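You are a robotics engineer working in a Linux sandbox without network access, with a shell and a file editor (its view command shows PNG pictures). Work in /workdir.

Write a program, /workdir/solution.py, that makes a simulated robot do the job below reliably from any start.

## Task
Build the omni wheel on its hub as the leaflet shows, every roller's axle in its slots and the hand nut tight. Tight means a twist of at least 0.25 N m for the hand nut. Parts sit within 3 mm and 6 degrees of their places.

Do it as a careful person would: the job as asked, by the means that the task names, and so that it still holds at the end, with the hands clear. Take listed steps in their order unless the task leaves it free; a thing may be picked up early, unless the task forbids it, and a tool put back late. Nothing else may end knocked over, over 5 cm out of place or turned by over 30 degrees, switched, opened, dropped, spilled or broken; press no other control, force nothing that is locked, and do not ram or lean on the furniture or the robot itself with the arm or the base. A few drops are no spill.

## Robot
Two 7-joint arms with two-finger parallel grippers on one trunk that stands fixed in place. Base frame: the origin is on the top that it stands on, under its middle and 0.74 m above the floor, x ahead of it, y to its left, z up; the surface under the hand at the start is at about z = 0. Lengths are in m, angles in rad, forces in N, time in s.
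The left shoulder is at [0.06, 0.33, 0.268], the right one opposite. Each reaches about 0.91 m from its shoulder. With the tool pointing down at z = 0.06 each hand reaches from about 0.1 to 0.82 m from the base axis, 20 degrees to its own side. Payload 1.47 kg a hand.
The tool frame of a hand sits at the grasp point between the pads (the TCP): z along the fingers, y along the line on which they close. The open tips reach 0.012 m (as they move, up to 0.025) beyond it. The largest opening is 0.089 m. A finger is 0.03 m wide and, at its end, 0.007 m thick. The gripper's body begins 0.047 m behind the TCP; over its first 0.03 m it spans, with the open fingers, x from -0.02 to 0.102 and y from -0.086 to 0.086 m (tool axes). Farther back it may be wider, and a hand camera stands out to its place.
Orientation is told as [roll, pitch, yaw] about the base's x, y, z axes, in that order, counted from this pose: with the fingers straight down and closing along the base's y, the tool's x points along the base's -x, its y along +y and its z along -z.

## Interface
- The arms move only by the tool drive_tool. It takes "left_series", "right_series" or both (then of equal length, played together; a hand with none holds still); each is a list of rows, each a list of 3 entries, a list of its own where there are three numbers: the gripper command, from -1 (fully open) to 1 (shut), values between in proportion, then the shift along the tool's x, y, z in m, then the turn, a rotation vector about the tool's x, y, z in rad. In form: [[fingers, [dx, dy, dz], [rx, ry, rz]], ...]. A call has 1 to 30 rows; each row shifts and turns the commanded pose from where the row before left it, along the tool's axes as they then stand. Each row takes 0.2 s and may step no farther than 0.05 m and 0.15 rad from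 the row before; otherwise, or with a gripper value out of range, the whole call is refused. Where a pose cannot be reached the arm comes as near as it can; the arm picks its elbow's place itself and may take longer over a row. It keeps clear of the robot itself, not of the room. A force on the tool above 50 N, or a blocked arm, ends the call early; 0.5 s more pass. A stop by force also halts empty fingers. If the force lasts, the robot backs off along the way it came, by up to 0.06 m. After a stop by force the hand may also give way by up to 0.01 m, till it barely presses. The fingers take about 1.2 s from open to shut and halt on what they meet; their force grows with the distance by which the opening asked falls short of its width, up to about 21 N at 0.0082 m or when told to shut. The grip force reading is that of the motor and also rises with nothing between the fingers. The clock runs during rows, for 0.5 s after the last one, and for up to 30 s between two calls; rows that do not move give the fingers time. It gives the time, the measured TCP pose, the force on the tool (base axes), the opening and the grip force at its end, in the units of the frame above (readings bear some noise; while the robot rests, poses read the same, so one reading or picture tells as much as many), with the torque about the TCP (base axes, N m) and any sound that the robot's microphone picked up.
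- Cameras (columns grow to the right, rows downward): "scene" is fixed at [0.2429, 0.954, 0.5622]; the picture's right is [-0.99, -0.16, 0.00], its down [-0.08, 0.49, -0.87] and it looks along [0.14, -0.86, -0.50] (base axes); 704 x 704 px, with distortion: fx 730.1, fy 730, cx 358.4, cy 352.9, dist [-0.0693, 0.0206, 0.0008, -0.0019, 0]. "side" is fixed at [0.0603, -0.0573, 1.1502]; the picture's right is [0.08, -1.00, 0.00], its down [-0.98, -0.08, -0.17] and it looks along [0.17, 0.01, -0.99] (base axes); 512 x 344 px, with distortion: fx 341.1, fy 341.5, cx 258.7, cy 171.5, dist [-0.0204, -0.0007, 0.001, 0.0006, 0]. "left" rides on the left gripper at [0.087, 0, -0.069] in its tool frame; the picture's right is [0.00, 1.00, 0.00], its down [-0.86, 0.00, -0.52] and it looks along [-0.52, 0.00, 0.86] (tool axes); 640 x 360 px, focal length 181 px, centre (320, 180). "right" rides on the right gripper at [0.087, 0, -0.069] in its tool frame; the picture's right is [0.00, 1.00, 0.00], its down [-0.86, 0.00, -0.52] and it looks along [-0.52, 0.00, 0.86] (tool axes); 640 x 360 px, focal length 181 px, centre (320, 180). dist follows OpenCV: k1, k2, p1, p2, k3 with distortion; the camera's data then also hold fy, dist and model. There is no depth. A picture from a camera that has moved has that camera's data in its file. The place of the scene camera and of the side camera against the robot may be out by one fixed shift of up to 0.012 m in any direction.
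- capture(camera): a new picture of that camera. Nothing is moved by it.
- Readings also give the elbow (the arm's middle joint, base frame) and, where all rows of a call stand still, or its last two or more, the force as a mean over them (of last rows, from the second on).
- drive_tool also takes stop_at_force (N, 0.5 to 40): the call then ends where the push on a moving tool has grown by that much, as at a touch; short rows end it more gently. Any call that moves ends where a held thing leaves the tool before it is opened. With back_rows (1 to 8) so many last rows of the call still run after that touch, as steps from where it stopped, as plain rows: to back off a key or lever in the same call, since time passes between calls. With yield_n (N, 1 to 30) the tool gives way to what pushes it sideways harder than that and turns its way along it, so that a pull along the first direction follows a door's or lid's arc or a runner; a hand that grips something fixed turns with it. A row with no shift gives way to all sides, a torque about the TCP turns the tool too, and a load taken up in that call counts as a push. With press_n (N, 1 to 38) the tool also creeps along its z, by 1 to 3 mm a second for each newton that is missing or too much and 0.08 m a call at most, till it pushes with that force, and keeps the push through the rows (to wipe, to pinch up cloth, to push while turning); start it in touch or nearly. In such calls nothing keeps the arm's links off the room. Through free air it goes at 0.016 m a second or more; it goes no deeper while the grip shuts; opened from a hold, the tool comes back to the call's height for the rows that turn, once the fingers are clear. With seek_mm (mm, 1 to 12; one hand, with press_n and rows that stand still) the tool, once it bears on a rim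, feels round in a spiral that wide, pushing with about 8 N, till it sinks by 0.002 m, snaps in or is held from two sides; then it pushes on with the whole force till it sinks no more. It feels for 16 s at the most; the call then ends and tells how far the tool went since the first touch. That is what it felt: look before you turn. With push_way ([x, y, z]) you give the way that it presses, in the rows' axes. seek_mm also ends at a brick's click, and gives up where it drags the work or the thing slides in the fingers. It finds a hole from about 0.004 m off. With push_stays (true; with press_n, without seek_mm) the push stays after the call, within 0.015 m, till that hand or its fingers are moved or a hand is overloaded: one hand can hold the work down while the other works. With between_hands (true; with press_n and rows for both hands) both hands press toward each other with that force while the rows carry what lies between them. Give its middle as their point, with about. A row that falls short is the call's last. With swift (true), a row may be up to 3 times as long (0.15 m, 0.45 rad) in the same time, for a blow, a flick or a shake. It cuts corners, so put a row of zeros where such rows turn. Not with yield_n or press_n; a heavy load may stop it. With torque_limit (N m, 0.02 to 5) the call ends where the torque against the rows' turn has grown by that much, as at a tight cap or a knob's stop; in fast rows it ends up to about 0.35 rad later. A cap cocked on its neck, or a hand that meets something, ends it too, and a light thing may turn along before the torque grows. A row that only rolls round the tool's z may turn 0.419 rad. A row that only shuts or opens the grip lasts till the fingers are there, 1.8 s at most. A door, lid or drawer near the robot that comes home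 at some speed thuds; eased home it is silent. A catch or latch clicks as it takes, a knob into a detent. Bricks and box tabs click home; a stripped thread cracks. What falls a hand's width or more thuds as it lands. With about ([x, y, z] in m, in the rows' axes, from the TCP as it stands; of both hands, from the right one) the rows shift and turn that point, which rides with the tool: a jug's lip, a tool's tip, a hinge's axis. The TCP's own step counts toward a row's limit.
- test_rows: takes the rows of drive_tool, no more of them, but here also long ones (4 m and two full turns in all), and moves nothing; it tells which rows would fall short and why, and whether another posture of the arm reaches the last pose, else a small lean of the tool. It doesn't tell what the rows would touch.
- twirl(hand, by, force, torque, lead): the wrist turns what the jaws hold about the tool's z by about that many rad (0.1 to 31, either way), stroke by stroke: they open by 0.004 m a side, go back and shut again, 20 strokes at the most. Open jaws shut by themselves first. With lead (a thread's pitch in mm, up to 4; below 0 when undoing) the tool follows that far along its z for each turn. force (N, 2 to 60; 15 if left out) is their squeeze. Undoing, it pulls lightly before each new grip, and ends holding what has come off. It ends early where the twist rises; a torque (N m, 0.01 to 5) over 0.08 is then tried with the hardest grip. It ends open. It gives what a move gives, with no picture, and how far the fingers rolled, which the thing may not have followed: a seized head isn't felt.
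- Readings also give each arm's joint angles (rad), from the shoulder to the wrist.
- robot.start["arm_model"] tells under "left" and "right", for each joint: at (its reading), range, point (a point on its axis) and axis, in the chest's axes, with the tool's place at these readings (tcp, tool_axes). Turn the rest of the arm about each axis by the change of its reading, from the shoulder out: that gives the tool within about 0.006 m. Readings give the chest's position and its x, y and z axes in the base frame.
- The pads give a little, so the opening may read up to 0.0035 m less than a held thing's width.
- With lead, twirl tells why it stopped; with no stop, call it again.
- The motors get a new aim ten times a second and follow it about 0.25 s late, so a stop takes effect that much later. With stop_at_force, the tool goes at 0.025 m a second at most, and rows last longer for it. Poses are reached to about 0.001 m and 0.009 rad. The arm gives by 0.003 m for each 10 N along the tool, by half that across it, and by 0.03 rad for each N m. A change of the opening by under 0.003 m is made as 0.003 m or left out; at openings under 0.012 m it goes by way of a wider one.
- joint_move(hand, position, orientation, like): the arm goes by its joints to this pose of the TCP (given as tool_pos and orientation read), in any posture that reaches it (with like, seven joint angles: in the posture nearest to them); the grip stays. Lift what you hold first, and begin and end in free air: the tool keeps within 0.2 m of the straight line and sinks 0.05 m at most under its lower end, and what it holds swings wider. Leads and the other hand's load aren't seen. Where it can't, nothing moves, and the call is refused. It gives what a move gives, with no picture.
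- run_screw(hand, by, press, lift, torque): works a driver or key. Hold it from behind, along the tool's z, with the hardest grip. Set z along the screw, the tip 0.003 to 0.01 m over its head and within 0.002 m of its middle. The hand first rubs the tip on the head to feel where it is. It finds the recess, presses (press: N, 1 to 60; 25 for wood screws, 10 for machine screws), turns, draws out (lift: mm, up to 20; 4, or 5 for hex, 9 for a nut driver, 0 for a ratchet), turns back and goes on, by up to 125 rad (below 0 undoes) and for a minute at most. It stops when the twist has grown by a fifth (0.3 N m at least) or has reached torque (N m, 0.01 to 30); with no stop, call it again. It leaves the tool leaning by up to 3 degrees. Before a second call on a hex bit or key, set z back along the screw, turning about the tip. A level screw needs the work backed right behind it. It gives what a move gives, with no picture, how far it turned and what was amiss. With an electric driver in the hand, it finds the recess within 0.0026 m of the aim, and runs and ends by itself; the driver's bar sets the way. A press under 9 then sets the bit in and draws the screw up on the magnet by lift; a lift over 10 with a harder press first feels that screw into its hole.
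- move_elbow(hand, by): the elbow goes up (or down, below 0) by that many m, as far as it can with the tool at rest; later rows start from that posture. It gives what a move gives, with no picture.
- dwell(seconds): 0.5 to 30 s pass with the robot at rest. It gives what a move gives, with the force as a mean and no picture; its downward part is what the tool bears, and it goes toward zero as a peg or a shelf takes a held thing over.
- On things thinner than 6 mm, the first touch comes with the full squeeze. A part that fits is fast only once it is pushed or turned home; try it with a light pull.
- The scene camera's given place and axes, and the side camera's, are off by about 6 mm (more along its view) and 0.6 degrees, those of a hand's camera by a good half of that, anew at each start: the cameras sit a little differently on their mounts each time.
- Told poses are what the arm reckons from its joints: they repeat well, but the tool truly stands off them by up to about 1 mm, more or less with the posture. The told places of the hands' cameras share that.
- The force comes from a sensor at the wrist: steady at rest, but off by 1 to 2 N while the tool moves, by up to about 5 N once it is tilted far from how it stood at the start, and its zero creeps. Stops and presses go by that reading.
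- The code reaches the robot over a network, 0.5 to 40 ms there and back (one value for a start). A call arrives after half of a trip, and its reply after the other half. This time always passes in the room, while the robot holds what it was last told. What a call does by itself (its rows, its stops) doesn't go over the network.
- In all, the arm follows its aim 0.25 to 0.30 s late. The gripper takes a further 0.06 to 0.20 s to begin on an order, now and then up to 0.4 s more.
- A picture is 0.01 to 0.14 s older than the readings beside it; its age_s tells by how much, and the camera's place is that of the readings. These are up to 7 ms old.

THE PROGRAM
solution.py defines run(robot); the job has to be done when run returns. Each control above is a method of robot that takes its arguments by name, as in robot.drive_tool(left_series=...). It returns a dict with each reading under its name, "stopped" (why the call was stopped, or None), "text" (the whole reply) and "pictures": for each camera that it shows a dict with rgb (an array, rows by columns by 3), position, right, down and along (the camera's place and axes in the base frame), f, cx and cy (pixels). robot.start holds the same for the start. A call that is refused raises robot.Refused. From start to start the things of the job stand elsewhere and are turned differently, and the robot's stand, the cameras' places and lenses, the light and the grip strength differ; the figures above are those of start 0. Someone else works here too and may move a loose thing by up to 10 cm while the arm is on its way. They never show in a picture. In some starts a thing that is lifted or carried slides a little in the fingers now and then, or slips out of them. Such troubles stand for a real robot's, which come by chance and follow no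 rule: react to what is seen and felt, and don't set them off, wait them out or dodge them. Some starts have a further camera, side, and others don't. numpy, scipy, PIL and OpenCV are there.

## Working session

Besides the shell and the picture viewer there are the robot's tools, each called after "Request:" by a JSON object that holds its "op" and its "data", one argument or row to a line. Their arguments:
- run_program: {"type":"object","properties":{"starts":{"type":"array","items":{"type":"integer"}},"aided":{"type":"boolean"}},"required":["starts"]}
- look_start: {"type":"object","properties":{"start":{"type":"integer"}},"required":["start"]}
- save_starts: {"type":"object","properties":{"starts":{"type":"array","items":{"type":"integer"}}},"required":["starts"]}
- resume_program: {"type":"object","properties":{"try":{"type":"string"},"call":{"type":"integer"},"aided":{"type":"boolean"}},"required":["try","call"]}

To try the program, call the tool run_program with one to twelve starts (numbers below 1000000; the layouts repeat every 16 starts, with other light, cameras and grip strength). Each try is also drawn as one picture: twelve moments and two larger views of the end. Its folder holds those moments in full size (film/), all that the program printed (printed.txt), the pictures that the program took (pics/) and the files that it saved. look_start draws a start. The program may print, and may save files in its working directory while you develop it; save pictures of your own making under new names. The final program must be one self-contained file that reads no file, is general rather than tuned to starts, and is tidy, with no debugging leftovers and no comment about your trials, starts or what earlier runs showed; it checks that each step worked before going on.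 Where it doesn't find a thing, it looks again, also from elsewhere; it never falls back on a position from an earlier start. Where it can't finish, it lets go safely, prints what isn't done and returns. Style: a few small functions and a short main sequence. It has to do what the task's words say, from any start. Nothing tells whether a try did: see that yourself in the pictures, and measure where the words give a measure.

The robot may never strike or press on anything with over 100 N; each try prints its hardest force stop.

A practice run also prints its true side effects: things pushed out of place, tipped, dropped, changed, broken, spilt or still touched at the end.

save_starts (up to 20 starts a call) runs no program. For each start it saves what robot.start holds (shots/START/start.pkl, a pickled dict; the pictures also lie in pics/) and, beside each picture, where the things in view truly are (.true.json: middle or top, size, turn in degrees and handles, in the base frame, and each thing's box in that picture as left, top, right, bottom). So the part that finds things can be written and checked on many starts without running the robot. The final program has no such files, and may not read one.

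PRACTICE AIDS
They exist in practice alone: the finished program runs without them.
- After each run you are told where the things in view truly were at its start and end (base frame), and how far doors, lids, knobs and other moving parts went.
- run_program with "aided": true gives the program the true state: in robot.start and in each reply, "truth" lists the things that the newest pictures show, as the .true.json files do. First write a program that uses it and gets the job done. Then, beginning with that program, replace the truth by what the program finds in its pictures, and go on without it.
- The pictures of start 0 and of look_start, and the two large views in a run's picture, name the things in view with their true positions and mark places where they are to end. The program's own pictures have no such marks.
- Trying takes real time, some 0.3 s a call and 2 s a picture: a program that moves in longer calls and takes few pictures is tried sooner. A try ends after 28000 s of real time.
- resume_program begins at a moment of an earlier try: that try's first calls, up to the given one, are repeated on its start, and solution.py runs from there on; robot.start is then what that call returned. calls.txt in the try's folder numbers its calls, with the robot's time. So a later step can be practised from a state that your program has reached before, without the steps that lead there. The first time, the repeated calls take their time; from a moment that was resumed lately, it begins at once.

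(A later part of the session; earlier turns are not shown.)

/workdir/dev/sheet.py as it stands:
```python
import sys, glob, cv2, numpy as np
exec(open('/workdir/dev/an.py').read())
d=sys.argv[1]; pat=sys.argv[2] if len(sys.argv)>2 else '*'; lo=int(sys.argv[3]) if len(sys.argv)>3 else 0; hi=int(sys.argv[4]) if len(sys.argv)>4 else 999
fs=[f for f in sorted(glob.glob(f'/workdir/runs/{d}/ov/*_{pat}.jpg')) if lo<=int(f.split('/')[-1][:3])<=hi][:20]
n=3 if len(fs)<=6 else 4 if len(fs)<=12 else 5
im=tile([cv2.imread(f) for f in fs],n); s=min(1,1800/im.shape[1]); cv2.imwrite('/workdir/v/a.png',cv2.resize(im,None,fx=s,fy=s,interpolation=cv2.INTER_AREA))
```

View /workdir/v/a.png

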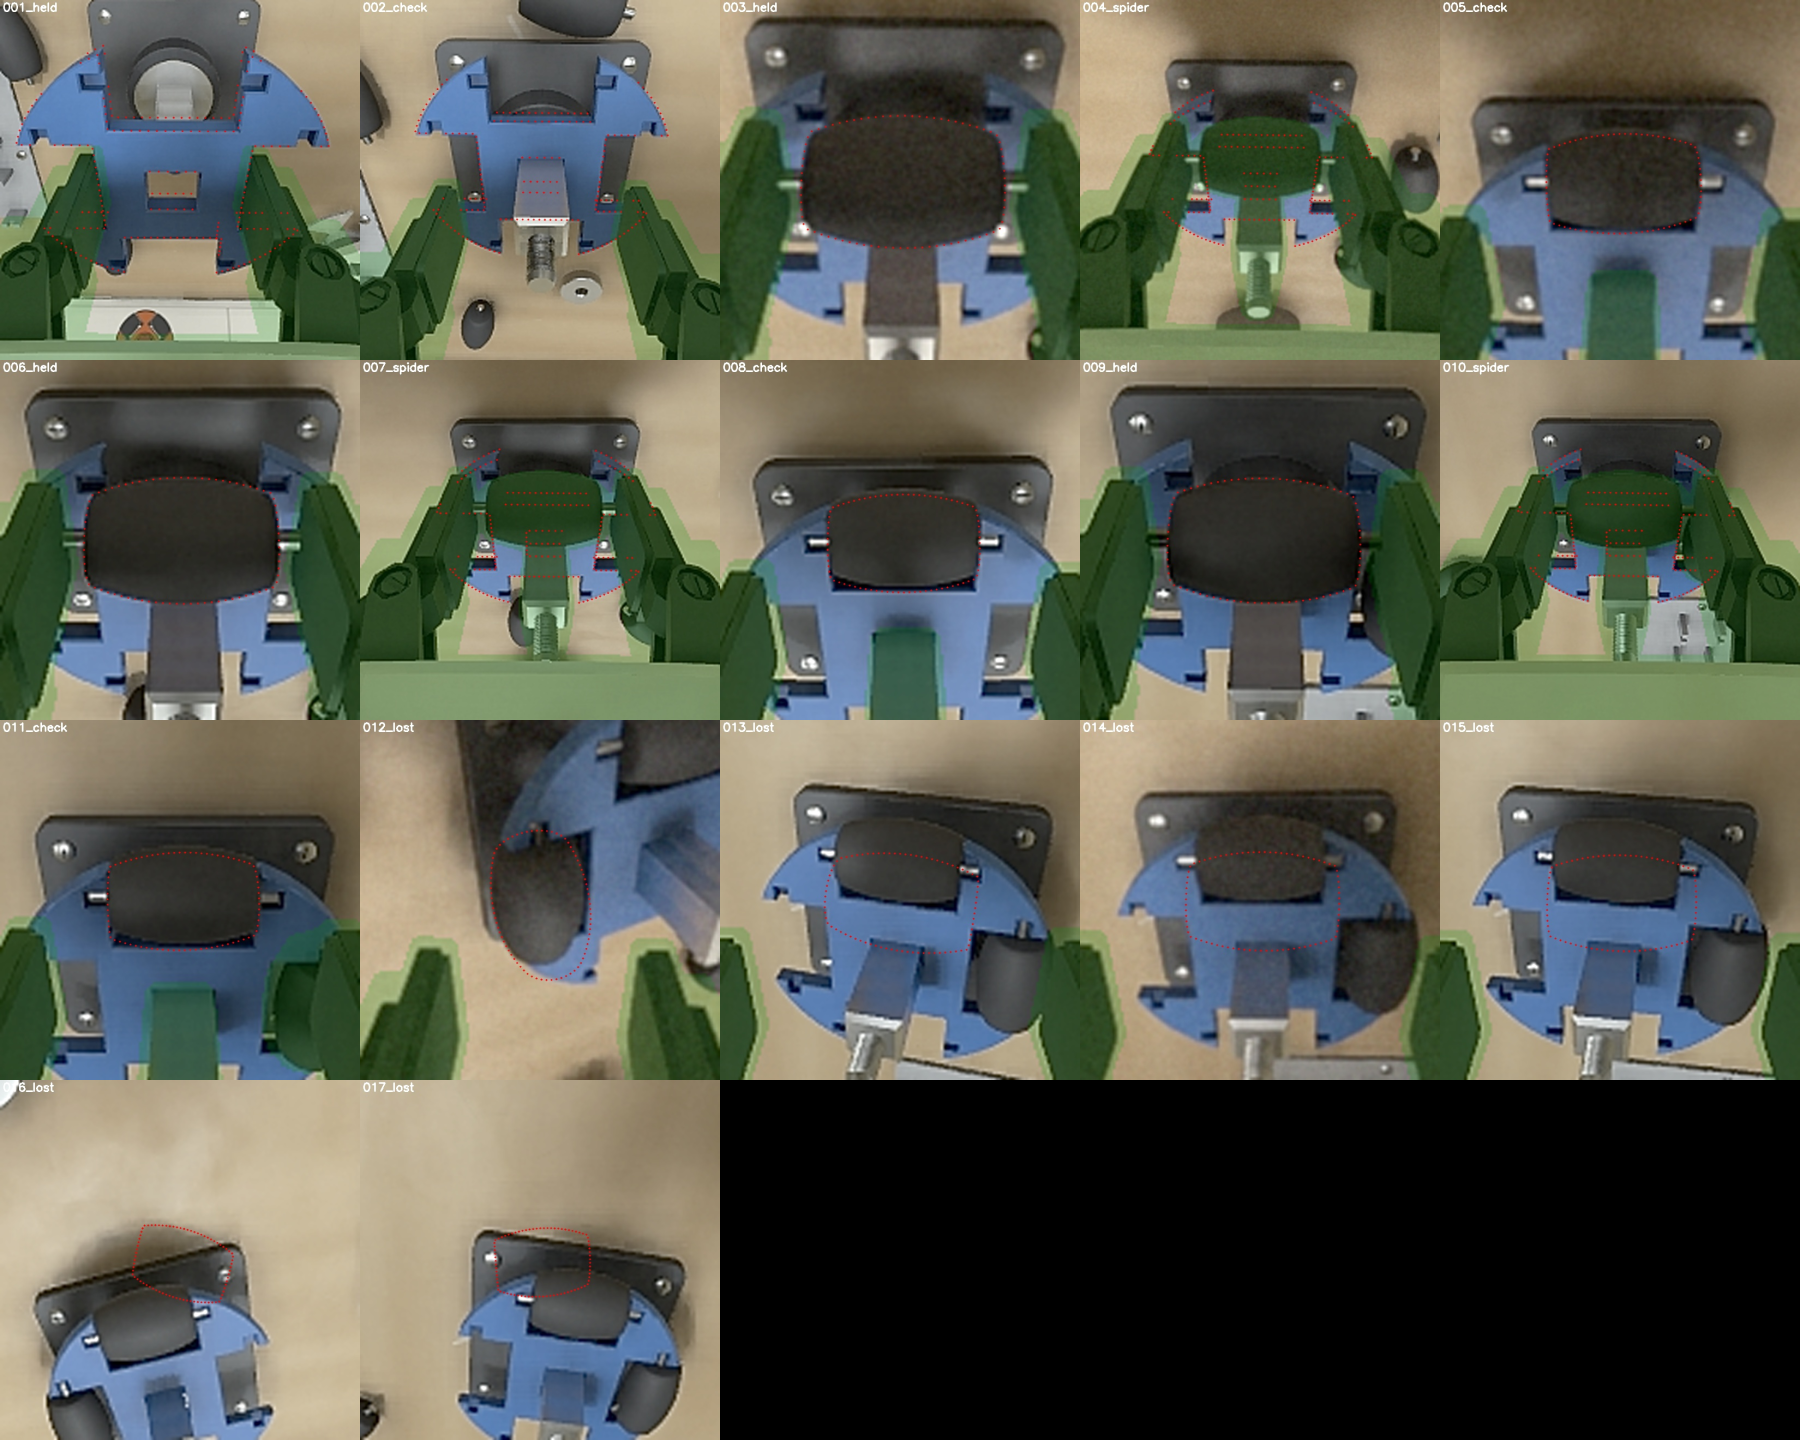

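```bash
cd /workdir; dev/lg 017_start10 | grep -B7 'does not enter\|shifted' | cut -c1-130; python dev/sheet.py 017_start10 'held' 1 60
```

```text
PLAN roller left 2.4 (420.0 0.0 14.5 y0) [0. 0. -0.02 0. 0. -1.57] 0.058 0.072 seat (247.8 50.1 42.2 y-90) [0.49 -0.74 0.03 2.31 0
again (418.1 1.0 16.3 y8) [-1.93 0.98 1.82 1. 3.77 133.69] 1.0
again (418.1 1.1 15.4 y8) [0. 0.08 -0.95 0. -2.04 1.42] 0.9682
grasp 0.058 0.058 (417.9 1.1 31.3 y-82) [-0.19 0.06 0.37]
in hand [1.06 0. 0.94] [-10.23 7.91 6.03] 0.33 0.058
spider [0.18 0.41 -0. 0. -0. -50.53] 0.6196
lowered 3.6385 [-0.26 -0.45 -3.64 0.35 0.75 -1.02]
roller: it does not enter its window
--
again (292.3 102.7 58.4 y168) [0.41 -3.33 17.02 0.96 37.83 50.49] 0.401
again (293.3 102.9 58.9 y168) [-1.11 -0.42 0.21 -0.05 59.1 7.18] 0.246
PLAN roller right 2.4 (230.0 -55.7 15.0 y9) [0. 0. -0.02 0. 0. -1.57] 0.058 0.072 seat (247.8 50.1 42.2 y-90) [0.32 1.02 0.03 5.57
again (230.9 -56.0 16.5 y9) [0.85 -0.42 1.46 0. 20.99 0.76] 1.0
again (231.1 -56.0 16.6 y9) [0.25 -0.02 0.07 -0.01 -10.89 -0.28] 0.9952
grasp 0.058 0.058 (231.3 -56.3 32.5 y-81) [0.15 -0.36 0.36]
in hand [1.03 0. 0.73] [10.71 1.45 18.78] 0.23 0.058
roller: it has shifted in the fingers
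```

View /workdir/v/a.png

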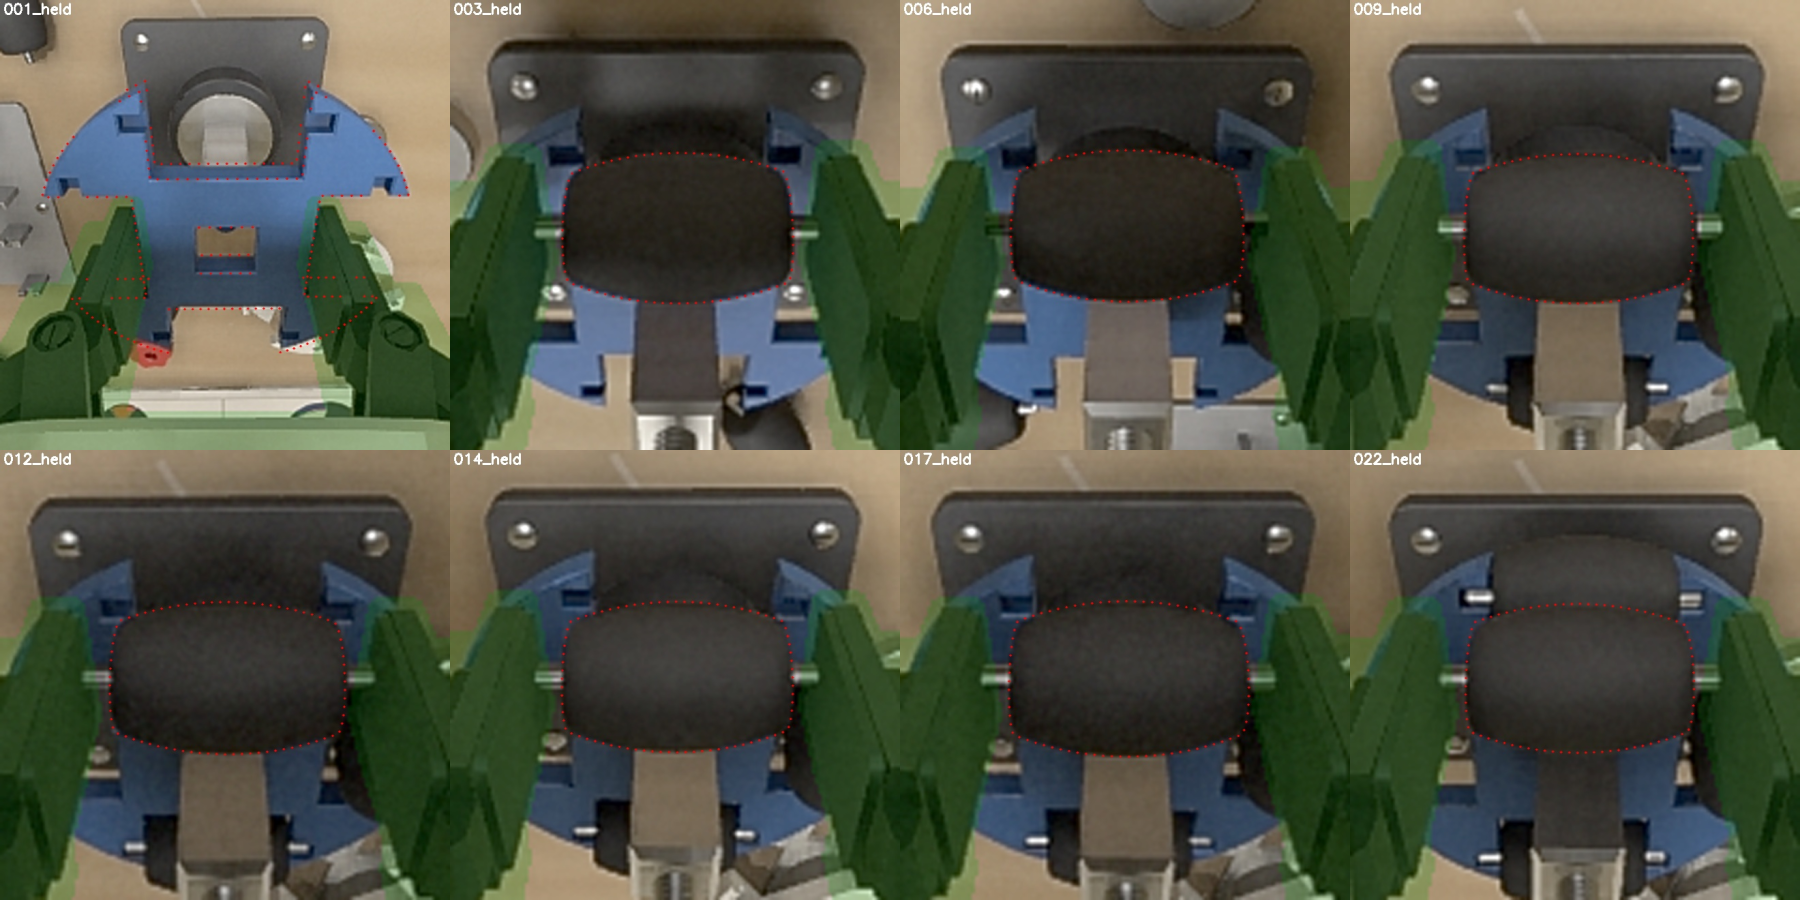

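```bash
cd /workdir && cat dev/head.py dev/shapes.py
```

```text
"""Builds the omni wheel: spider, four rollers, double spider, four rollers, top spider, washer, hand nut."""
from dataclasses import dataclass
from itertools import product

import cv2
import numpy as np
from numpy import pi
from numpy.linalg import inv, norm
from scipy.spatial.transform import Rotation

UP = np.array([0.0, 0.0, 1.0])
DOWN = np.diag([-1.0, 1.0, -1.0, 1.0])
CRUISE = 0.16


class Mishap(Exception):
    """A step did not work; it can be tried again."""


class Unfinished(Exception):
    """The job cannot be carried on."""


# ---------------------------------------------------------------- poses

def pose(position, rotation=np.eye(3)):
    T = np.eye(4)
    T[:3, :3], T[:3, 3] = rotation, position
    return T


def turn(vector):
    return Rotation.from_rotvec(vector).as_matrix()


def shift(x=0.0, y=0.0, z=0.0):
    return pose([x, y, z])


def spin(x=0.0, y=0.0, z=0.0):
    return pose([0, 0, 0], turn([x, y, z]))


def flat(x, y, z=0.0, yaw=0.0):
    return shift(x, y, z) @ spin(z=yaw)


def twist(v):
    return pose(v[:3], turn(v[3:]))


def untwist(T):
    return np.r_[T[:3, 3], Rotation.from_matrix(T[:3, :3]).as_rotvec()]


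def carry(T, points):
    return np.asarray(points) @ T[:3, :3].T + T[:3, 3]


def heading(T):
    return np.arctan2(T[1, 0], T[0, 0])


def wrap(angle, period=2 * pi):
    return (angle + period / 2) % period - period / 2


def apart(A, B):
    return norm(A[:2, 3] - B[:2, 3])


def askew(A, B):
    return norm(untwist(inv(A) @ B)[3:])


# ---------------------------------------------------------------- what the things look like

def arc(radius, start=0.0, end=2 * pi, n=73):
    a = np.linspace(start, end, n)
    return np.c_[radius * np.cos(a), radius * np.sin(a)]


def box(x, y):
    return np.array([(x, -y), (x, y), (-x, y), (-x, -y), (x, -y)])


def cross_plate(phase):
    """A spider's plate: a disc with four windows."""
    corner = np.arcsin(0.02265 / 0.0606)
    quarter = np.vstack([(0.029, -0.02265), (0.029, 0.02265), arc(0.0606, corner, pi / 2 - corner, 16)])
    ring = np.vstack([quarter @ turn([0, 0, phase + k * pi / 2])[:2, :2].T for k in range(4)])
    return np.vstack([ring, ring[:1]])


def resample(chain, n, axes=3):
    """Evenly spaced points of a chain, and its direction at each, reckoned by its first columns."""
    along = np.r_[0, np.cumsum(norm(np.diff(chain[:, :axes], axis=0), axis=1))]
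    at = lambda s: np.array([np.interp(s, along, column) for column in chain.T]).T
    s = (np.arange(n) + 0.5) * along[-1] / n
    ahead = (at(s + along[-1] * 1e-4) - at(s - along[-1] * 1e-4))[:, :axes]
    return at(s), ahead / norm(ahead, axis=1)[:, None]


def edge(chain, n, wall=0.0):
    """Samples (place, direction, height of the wall below) of the edge of a face that lies left of the chain."""
    return np.c_[*resample(np.array(chain), n), np.full(n, wall)]


def rim(chain, z, wall, n):
    return edge(np.c_[chain, np.full(len(chain), z)], n, wall)


def spider_rim(phase, z, wall):
    E = rim(cross_plate(phase), z, wall, 200)
    return E[abs(norm(E[:, :2], axis=1) - 0.0523) > 0.0035]


def slab(chain, z, step=0.004):
    """Points all over a level face."""
    size = abs(chain).max()
    grid = np.mgrid[-size:size:step, -size:size:step].reshape(2, -1).T
    inside = [cv2.pointPolygonTest(chain.astype(np.float32), tuple(p), False) > 0 for p in grid]
    xy = np.vstack([grid[inside], resample(chain, int(8 * size / step) + 8)[0]])
    return np.c_[xy, np.full(len(xy), z)]


def girth(s):
    return np.sqrt(0.0616 ** 2 - s ** 2) - 0.0471


def lathe(stations, radii, n):
    return np.vstack([np.c_[np.full(n, s), arc(r, n=n)] for s, r in zip(stations, radii)])


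@dataclass(eq=False)
class Kind:
    name: str
    colour: tuple          # bounds of log brightness, red over green and green over blue, against the table
    tint: tuple            # the mix of red, green and blue in which it stands out; None for bare metal
    footprint: np.ndarray
    level: float           # the footprint's height
    period: float          # the turn after which it looks the same
    rim: np.ndarray
    solid: np.ndarray


def grey(darkest, lightest):
    return (darkest, -0.30, -0.42), (lightest, -0.05, -0.10)


BORE = box(0.0104, 0.0104)[::-1]
STATIONS = np.linspace(-0.0214, 0.0214, 11)
BARREL = lathe(STATIONS, girth(STATIONS) + 0.0003, 61)
LOBES = arc(1.0) * (0.0182 + 0.0013 * np.cos(np.linspace(0, 12 * pi, 73)))[:, None]
FORKS = [slab(box(0.002, 0.007), 0.026) + (x, y, 0) for x in (-0.068, -0.0165, 0.0165, 0.068)
         for y in (-0.0855, -0.0285, 0.0285, 0.0855)]
FINGER = np.vstack([edge([(0.015, 0.052, -0.0058), (0.015, 0.052, 0.0082)], 8),
                    edge([(0.0141, 0.0508, 0.0112), (0.0141, 0.048, 0.0112)], 4),
                    edge([(0.011, 0.0451, 0.0112), (-0.012, 0.0451, 0.0112)], 10),
                    edge([(-0.0156, 0.0451, 0.0092), (-0.0156, 0.0451, -0.0088)], 8)])
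POST = np.vstack([slab(box(0.01, 0.01), 0.084), slab(arc(0.005), 0.103)])
SHEET = np.array([(0.193 * k, y, 0.265 * k) for k in np.linspace(0, 1, 34) for y in np.linspace(-0.215, 0.215, 44)])

HUB = Kind('hub', grey(-2, -0.18), (-1, 0, 0), box(0.055, 0.055), 0.008, pi / 2,
           np.vstack([rim(box(0.055, 0.055), 0.0078, 0.0078, 140), rim(arc(0.025)[::-1], 0.0362, 0.0, 50)]),
           np.vstack([slab(box(0.055, 0.055), 0.008), slab(arc(0.03), 0.036), POST]))
LOWER = Kind('lower spider', ((-2, -2, -2), (2, -0.3, -0.45)), (-1, 0, 1), cross_plate(0), 0.007, pi / 2,
             np.vstack([spider_rim(0, 0.009, 0.009), rim(BORE, 0.009, 0.009, 24)]), slab(cross_plate(0), 0.009))
DOUBLE = Kind('double spider', grey(0.1, 2), (0, 0, 0.6), cross_plate(pi / 4), 0.026, pi / 2,
              np.vstack([spider_rim(pi / 4, 0.026, 0.009), rim(BORE, 0.026, 0.026, 24)]),
              np.vstack([slab(cross_plate(pi / 4), 0.026), slab(cross_plate(0), 0.004)]))
TOP = Kind('top spider', ((-2, 0.22, 0.08), (2, 2, 1.2)), (1, 0, -0.7), cross_plate(pi / 4), 0.004, pi / 2,
           np.vstack([spider_rim(pi / 4, 0.004, 0.004), rim(BORE, 0.015, 0.015, 24)]),
           np.vstack([slab(cross_plate(pi / 4), 0.004), slab(arc(0.0213), 0.015)]))
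ROLLER = Kind('roller', grey(-3, -0.5), (-1, 0, 0),
              np.vstack([np.c_[STATIONS, -girth(STATIONS)], np.c_[-STATIONS, girth(STATIONS)]]), 0.016, pi, None,
              np.vstack([lathe(STATIONS, girth(STATIONS), 17), lathe([-0.029, 0.029], [0.0025] * 2, 5)]))
WASHER = Kind('washer', ((-0.7, -0.3, -0.5), (2, -0.04, 0.15)), None, arc(0.018), 0.007, 0.0,
              np.vstack([rim(arc(0.018), 0.009, 0.009, 48), rim(arc(0.0057)[::-1], 0.009, 0.009, 12)]),
              slab(arc(0.018), 0.009))
NUT = Kind('hand nut', ((-2, 0.25, -0.5), (2, 2, 0.12)), (1.5, -1.5, 0), arc(0.0182), 0.012, pi / 3,
           rim(LOBES, 0.018, 0.018, 60), slab(LOBES, 0.018))
RACK = Kind('rack', grey(-0.5, 0.4), (-1, 0, 1), box(0.0785, 0.116), 0.004, pi,
            rim(box(0.0785, 0.116), 0.004, 0.004, 160), np.vstack([slab(box(0.0785, 0.116), 0.004, 0.006), *FORKS]))
BALL = Kind('ball', ((-2, -1, 0.9), (2, 0.1, 5)), None, arc(0.033), 0.037, 0.0, None,
            np.vstack([slab(arc(0.036), 0.07), slab(arc(0.072), 0.02)]))
LEAFLET = Kind('leaflet', grey(0.0, 2), None, box(0.006, 0.21) + (0.006, 0), 0.005, 2 * pi, None, SHEET)
FINGERS = Kind('open fingers', None, (-0.35,) * 3, None, 0.0, 0.0,
               np.vstack([FINGER, FINGER * (1, -1, 1, -1, 1, -1, 1)]), None)
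WOOD = (-0.9, -0.09, -0.15), (0.6, 0.12, 0.2)


@dataclass(eq=False)
class Thing:
    kind: Kind
    T: np.ndarray

    def points(self):
        return carry(self.T, self.kind.solid)


def tip_reach(width):
    """How far the finger tips stand beyond the TCP at this opening."""
    return np.interp(width, [0, 0.015, 0.029, 0.04, 0.057, 0.07, 0.0888],
                     [0.0244, 0.025, 0.0248, 0.0242, 0.0218, 0.0187, 0.0122])


def hand_boxes(width):
    """One half of the hand as boxes (x, x, y, y, z, z) in the tool frame."""
    y, z = width / 2, tip_reach(width)
    return np.array([(-0.015, 0.015, y, y + 0.0072, z - 0.02, z),
                     (-0.015, 0.015, y, y + 0.0125, z - 0.04, z - 0.012),
                     (-0.015, 0.015, y - 0.002, y + 0.019, z - 0.06, z - 0.035),
                     (-0.015, 0.015, y - 0.002, y + 0.031, z - 0.075, z - 0.053),
                     (-0.015, 0.015, 0.0, y + 0.044, -0.08, z - 0.066),
                     (-0.022, 0.022, 0.0, 0.055, -0.1, -0.046),
                     (0.0, 0.104, 0.0, 0.022, -0.1, -0.047)])
```

```bash
cd /workdir && cat dev/vision.py dev/motion.py
```

```text
# ---------------------------------------------------------------- seeing

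TABLE = np.mgrid[0:0.52:0.01, -0.6:0.6:0.01, 0:1].reshape(3, 1, -1).transpose(1, 2, 0)


class View:
    """A picture of a hand's camera, with its colours taken against those of the table."""

    def __init__(self, picture, arm):
        self.arm, self.tool = arm, arm.T
        self.raw, self.width = picture['rgb'], arm.width  #dbg
        self.told = pose(picture['position'], np.array([picture[k] for k in ('right', 'down', 'along')]).T)
        self.f, self.centre = picture['f'], np.array([picture['cx'], picture['cy']]) - 0.5
        rgb = cv2.GaussianBlur(picture['rgb'].astype(np.float32), (0, 0), 0.6) + 4
        self.free = np.pad(np.ones(np.subtract(rgb.shape[:2], 6), np.float32), 3)
        for b, side in product(hand_boxes(arm.width)[:-1], (1, -1)):
            self.hide(carry(arm.T, list(product(b[:2], side * b[2:4], b[4:]))))
        uv = self.project(TABLE)
        self.rgb = rgb / np.median(sample(rgb, uv)[sample(self.free, uv) > 0.99], axis=0)
        log = np.log(self.rgb)
        self.tones = np.dstack([log.mean(axis=2), log[..., 0] - log[..., 1], log[..., 1] - log[..., 2]])

    @property
    def T(self):
        return self.told @ self.arm.mount

    def project(self, points):
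        q = carry(inv(self.T), points)
        return np.where(q[..., 2:] > 1e-3, q[..., :2] / np.maximum(q[..., 2:], 1e-3) * self.f + self.centre, -1e3)

    def hide(self, points):
        """Takes what lies behind these points out of the picture."""
        uv = self.project(points[carry(inv(self.T), points)[:, 2] > 0.005])
        if len(uv) > 2:
            hull = cv2.convexHull(np.round(uv).astype(np.int32))
            cv2.fillConvexPoly(self.free, hull, 0)
            cv2.polylines(self.free, [hull], True, 0, 4)

    def shows(self, colour):
        low, high = np.float32(colour)
        within = np.minimum(self.tones - low, high - self.tones) / np.float32([0.15, 0.08, 0.1])
        return np.clip(within.min(axis=2) + 0.5, 0, 1)


def sample(image, uv, mode=cv2.INTER_LINEAR):
    return cv2.remap(image, uv.astype(np.float32), None, mode)


def worth(view, points):
    """How much a view tells about these places: near, steep views tell most."""
    ray = view.T[:3, 3] - points
    return sample(view.free, view.project(points)) * ray[..., 2] ** 4 / norm(ray, axis=2) ** 6


def from_above(views, colours, grid):
    """For each colour, the share of the views that show it at the grid's points."""
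    shares, total = 0.0, 0.01
    for view in views:
        uv, weight = view.project(grid), worth(view, grid)
        shares = shares + weight * np.array([sample(view.shows(colour), uv) for colour in colours])
        total = total + weight
    return np.float32(shares / total)


def match(kind, yaw, own, wood, step):
    """For each cell, how well the footprint there is filled with the kind's colour and set off from the table."""
    n = int(norm(kind.footprint, axis=1).max() / step) + 8
    corners = kind.footprint @ turn([0, 0, yaw])[:2, :2].T / step + n
    inside = cv2.fillPoly(np.zeros((2 * n + 1,) * 2, np.uint8), [np.int32(corners[:, ::-1] * 16)], 1, shift=4)
    band = abs(cv2.distanceTransform(1 - inside, cv2.DIST_L2, 5) - 3.1) < 2
    mean = lambda image, area: cv2.filter2D(image, -1, np.float32(area / area.sum()), borderType=cv2.BORDER_CONSTANT)
    return mean(own, inside) - mean(own - 0.15 * wood, band)


def candidates(kind, views, known=(), centre=(0.33, 0.0), half=(0.34, 0.7), step=0.002):
    """Scores and poses, best first, at which the kind may lie, off the known things."""
    corner = np.subtract(centre, half)
    x, y = np.mgrid[0:2 * half[0]:step, 0:2 * half[1]:step] + corner[:, None, None]
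    own, wood = from_above(views, (kind.colour, WOOD), np.dstack([x, y, np.full_like(x, kind.level)]))
    yaws = np.arange(-0.2, 0.2, 0.02) if kind is LEAFLET else np.arange(0, kind.period or 0.1, pi / 24)
    scores = [match(kind, yaw, own, wood, step) for yaw in yaws]
    best, which = np.max(scores, axis=0), np.argmax(scores, axis=0)
    for thing in known:
        cells = np.int32((thing.points()[:, :2] - corner) / step)
        cv2.fillConvexPoly(best, cv2.convexHull(cells[:, ::-1].copy()), 0)
    peaks = np.argwhere((best >= cv2.dilate(best, np.ones((11, 11)))) & (best > 0.28))
    found = [(best[i, j], flat(x[i, j], y[i, j], 0.0145 * (kind is ROLLER), yaws[which[i, j]])) for i, j in peaks]
    return sorted(found, key=lambda pair: -pair[0])


def outline(kind, T, view):
    """Points of the thing that make edges in the picture, and the edges' outward normals there."""
    if kind is ROLLER:
        P = carry(T, BARREL)
        uv = view.project(P)
        hull = cv2.convexHull(uv.astype(np.float32), returnPoints=False)[:, 0]
        if len(hull) < 3:
            return P[:1], np.array([[1.0, 0.0]])
        points, ahead = resample(np.c_[uv, P][np.r_[hull, hull[0]]], 80, 2)
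        return points[:, 2:], ahead[:, ::-1] * (1, -1)
    P = carry(T, kind.rim[:, :3])
    foot = P - kind.rim[:, 6:] * T[:3, 2]
    uv = view.project(P)
    ahead = view.project(P + 1e-4 * kind.rim[:, 3:6] @ T[:3, :3].T) - uv
    n = ahead[:, ::-1] * (-1, 1) / np.maximum(norm(ahead, axis=1), 1e-9)[:, None]
    wall = np.sum((view.project(foot) - uv) * n, axis=1)
    distinct = (wall < 0.7) | (wall > 3)
    return np.vstack([P[distinct], foot[wall > 3]]), np.vstack([n[distinct], n[wall > 3]])


def measure(kind, T, view, span):
    """How many pixels the nearest edge lies outside each point of the outline, and how clear that edge is."""
    P, n = outline(kind, T, view)
    uv = view.project(P)
    steps = np.arange(-span - 0.75, span + 0.76, 0.25)
    across = uv[:, None] + steps[:, None] * n[:, None]
    profile = sample(view.rgb, across, cv2.INTER_CUBIC)
    change = profile[:, :-4] - profile[:, 4:]
    slope = change @ kind.tint if kind.tint else 0.6 * norm(change, axis=2)
    peaks = slope[:, 1:-1] * (slope[:, 1:-1] >= np.maximum(slope[:, :-2], slope[:, 2:]))
    k = np.argmax(peaks * np.exp(-0.5 * (steps[3:-3] / span) ** 2), axis=1)
    rows = np.arange(len(k))
    a, b, c = (slope[rows, k + j] for j in range(3))
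    offset = steps[3:-3][k] + 0.125 * (a - c) / np.minimum(a - 2 * b + c, -1e-6)
    seen = (sample(view.free, uv[None])[0] > 0.99) | (kind is FINGERS)
    return P[seen], n[seen], offset[seen], np.clip(peaks[rows, k] / 0.06 - 0.25, 0, 1)[seen]


def misfits(kind, T, frame, view, span):
    """For each edge point its offset, its clarity, and how it moves with the frame and with the camera."""
    P, n, offset, clarity = measure(kind, T, view, span)
    q = carry(inv(view.T), P)
    g = view.f / q[:, 2:] * np.c_[n, -np.sum(n * q[:, :2], axis=1) / q[:, 2]]
    h = g @ view.T[:3, :3].T @ frame[:3, :3] * (kind is not FINGERS)
    return np.c_[offset, clarity, h, np.cross(carry(inv(frame), P), h), -g, -np.cross(q, g)]


def fit(kind, T, views, slack, axes=None, spans=(5, 3, 2, 1.5, 1.5), calibrating=False):
    """Lays the outline on the pictures' edges. Gives the pose and the share of the outline that has an edge.

    The slack tells how far the thing may be shifted along and turned about its own axes, or the given ones.
    When calibrating, the camera's place on its hand is corrected as well, with the help of the open fingers."""
    prior, moved = np.diag(1 / np.square(np.r_[slack, np.full(6, 0.003 * calibrating)] + 1e-9)), np.zeros(12)
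    for span in spans:
        frame = T if axes is None else pose(T[:3, 3], axes[:3, :3])
        rows = [misfits(kind, T, frame, view, span) for view in views]
        rows += [misfits(FINGERS, view.tool, frame, view, span) for view in views if calibrating]
        rows, step = np.vstack(rows), np.zeros(12)
        if len(rows) < 12:
            return T, 0.0
        offset, clarity, J = rows[:, 0], rows[:, 1], rows[:, 2:]
        for _ in range(6):
            weighted = J.T * 4 * clarity / (1 + ((offset - J @ step) / (0.3 * span)) ** 2)
            step = np.linalg.solve(weighted @ J + prior, weighted @ offset - prior @ moved)
        moved += step
        T = frame @ twist(step[:6]) @ inv(frame) @ T
        views[0].arm.mount = views[0].arm.mount @ twist(step[6:])
    return T, np.mean(clarity * (abs(offset - J @ step) < 0.8))


def refine(kind, T, views):
    """Fits a thing that lies about at T in the views that show it best."""
    views = sorted(views, key=lambda view: -worth(view, T[None, None, :3, 3])[0, 0])[:4]
    if kind is ROLLER:
        return fit(kind, T, views, (0.006, 0.006, 0.005, 0, 0.15, 0.3))
    level, free = (fit(kind, T, views, (0.006, 0.006, z, 20 * z, 20 * z, 0.3)) for z in (0, 0.005))
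    return free if free[1] > level[1] + 0.15 else level


def find(kind, views, known=(), count=1, **region):
    """The clearest things of this kind, as many as count at the most."""
    rated, things = [], []
    for score, T in candidates(kind, views, known, **region)[:count + 4]:
        fits = [refine(kind, T @ spin(z=yaw), views) for yaw in {0, kind.period / 2} if kind not in (LEAFLET, BALL)]
        T, share = max(fits, key=lambda pair: pair[1], default=(T, 1.0))
        rated.append((score * share, Thing(kind, T)))
    for rating, thing in sorted(rated, key=lambda pair: -pair[0]):
        if rating > 0.27 and all(apart(thing.T, other.T) > 0.02 for other in things):
            things.append(thing)
    note('find', kind.name, [(round(float(r), 2), mm(t.T)) for r, t in sorted(rated, key=lambda pair: -pair[0])[:count + 1]])  #dbg
    return things[:count]


# ---------------------------------------------------------------- moving

def lean_and_yaw(T):
    """Splits a tool pose into its lean from the vertical (a rotation vector) and its yaw."""
    axis = np.cross(UP, -T[:3, 2])
    lean = axis * np.arccos(np.clip(-T[2, 2], -1, 1)) / max(norm(axis), 1e-9)
    R = turn(-lean) @ T[:3, :3]
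    return lean, np.arctan2(-R[1, 0], -R[0, 0])


def raised(T, height):
    """The pose drawn back along the tool until it is at least this high."""
    return T @ shift(z=min(0.0, (height - T[2, 3]) / T[2, 2]))


def line(start, goal, step=0.04):
    d = goal[:3, 3] - start[:3, 3]
    r = Rotation.from_matrix(goal[:3, :3] @ start[:3, :3].T).as_rotvec()
    n = int(max(norm(d) / step, norm(r) / 0.14)) + 1
    return [pose(start[:3, 3] + d * k / n, turn(r * k / n) @ start[:3, :3]) for k in range(1, n + 1)]


class Arm:
    def __init__(self, robot, side):
        self.robot, self.side = robot, side
        self.sign = 1 if side == 'left' else -1
        self.base = np.array([0.06, 0.33 * self.sign])
        self.home = flat(0.28, 0.58 * self.sign, 0.28, 2.6 * self.sign) @ DOWN
        self.mount, self.grip, self.verdicts = np.eye(4), -1.0, {}
        self.read(robot.start)
        self.aim = self.T

    def read(self, reply):
        get = lambda name: reply[f'{self.side}_{name}']
        self.T = pose(get('tool_pos'), Rotation.from_euler('xyz', get('orientation')).as_matrix()) @ DOWN
        self.width, self.joints = get('grip_width'), get('joint angles')
        self.reply = reply  #dbg
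        return reply

    def look(self):
        return View(self.robot.capture(camera=self.side)['pictures'][self.side], self)

    def polar(self, T, wrist=pi):
        """Distance and bearing from the arm's base, height, wrist angle and lean."""
        d = T[:2, 3] - self.base
        lean, yaw = lean_and_yaw(T)
        bearing = np.arctan2(d[1], d[0])
        return np.r_[norm(d), bearing, T[2, 3], wrist + wrap(self.sign * (yaw - bearing) - wrist), lean]

    def unpolar(self, q):
        xy = self.base + q[0] * np.array([np.cos(q[1]), np.sin(q[1])])
        return pose([*xy, q[2]], turn(q[4:]) @ turn([0, 0, q[1] + self.sign * q[3]])) @ DOWN

    def route(self, goal, height=CRUISE):
        """Up to the given height, round the arm's base within the wrist's range, and down to the goal."""
        first, last = raised(self.aim, height), raised(goal, height)
        a, b = self.polar(first, self.joints[6] + pi), self.polar(last)
        d = b - a
        length = np.hypot(norm(d[[0, 2]]), max(a[0], b[0]) * d[1])
        n = int(max(length / 0.04, (abs(d[1] + self.sign * d[3]) + norm(d[4:])) / 0.14)) + 1
        return line(self.aim, first) + [self.unpolar(a + d * k / n) for k in range(1, n + 1)] + line(last, goal)

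    def series(self, path, grip):
        steps = [untwist(inv(A) @ B).tolist() for A, B in zip([self.aim] + path, path)]
        return {self.side + '_series': [[grip, step[:3], step[3:]] for step in steps]}

    def reaches(self, goal, opening):
        key = landmark(goal)
        if key not in self.verdicts:
            path = self.route(goal)
            text = self.robot.test_rows(**self.series(path[::-1][::len(path) // 8 + 1][::-1], command(opening)))['text']
            self.verdicts[key] = 'fall short' not in text or 'another posture' in text
            note('test', self.side, mm(goal), self.polar(goal).round(2), text[:200])  #dbg
        return self.verdicts[key]

    def arrive(self, reply, goal):
        """Takes note of a move's end; tells why it fell short of the goal, if it did."""
        self.read(reply)
        trouble = reply['stopped'] or next((key for key in reply if 'out of reach' in key), None)
        self.aim = self.T if trouble else goal
        if trouble: note('stopped', trouble[:110], mm(self.T), reply[self.side + '_force'], self.width)  #dbg
        return trouble

    def drive(self, path, **options):
        for i in range(0, len(path), 30):
            rows = path[i:i + 30]
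            trouble = self.arrive(self.robot.drive_tool(**self.series(rows, self.grip), **options), rows[-1])
            if trouble:
                return trouble

    def swing(self, goal):
        """Goes to the goal by the joints, into a posture with the elbow up."""
        q = self.polar(goal)
        angles = Rotation.from_matrix((goal @ DOWN)[:3, :3]).as_euler('xyz')
        try:
            trouble = self.arrive(self.robot.joint_move(
                hand=self.side, position=goal[:3, 3].tolist(), orientation=angles.tolist(),
                like=[-self.sign * q[1], -0.2, 0.0, 2.0, 0.0, 1.3, q[3] - pi]), goal)
        except self.robot.Refused:
            note('swing refused', mm(goal), q)  #dbg
            trouble = self.drive(self.route(goal, goal[2, 3]))
        if trouble:
            raise Mishap(trouble)

    def follow(self, path):
        stopped = self.drive(path)
        if stopped:
            raise Mishap(stopped)

    def move(self, goal, step=0.04):
        self.follow(line(self.aim, goal, step))

    def feel(self, goal, force=4):
        """Goes straight to the goal, or to a touch; tells how far above the goal it ends."""
        trouble = self.drive(line(self.aim, goal, 0.003), stop_at_force=force)
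        if trouble and 'force' not in trouble:
            raise Mishap(trouble)
        return self.T[2, 3] - goal[2, 3]

    def seek(self):
        """Feels round for the way down and presses the held part home."""
        self.drive([self.aim] * 2, press_n=5, seek_mm=3, push_way=(-UP @ self.aim[:3, :3]).tolist())
        self.aim = self.T

    def settle(self, goal):
        """Approaches the goal afresh till the arm's play leaves the tool right over it."""
        for _ in range(5):
            self.follow(line(self.aim, shift(0.002, 0.002, 0.003) @ goal) + [goal])
            if apart(self.T, goal) < 0.0005:
                break

    def jaws(self, opening):
        self.grip = command(opening)
        self.drive([self.aim])


def landmark(T):
    return tuple(np.round(np.r_[T[:3, 3] / 0.01, T[:3, 0] / 0.1, T[:3, 2] / 0.1]))


def command(opening):
    return float(np.clip(1 - 2 * opening / 0.0888, -1, 1))
```

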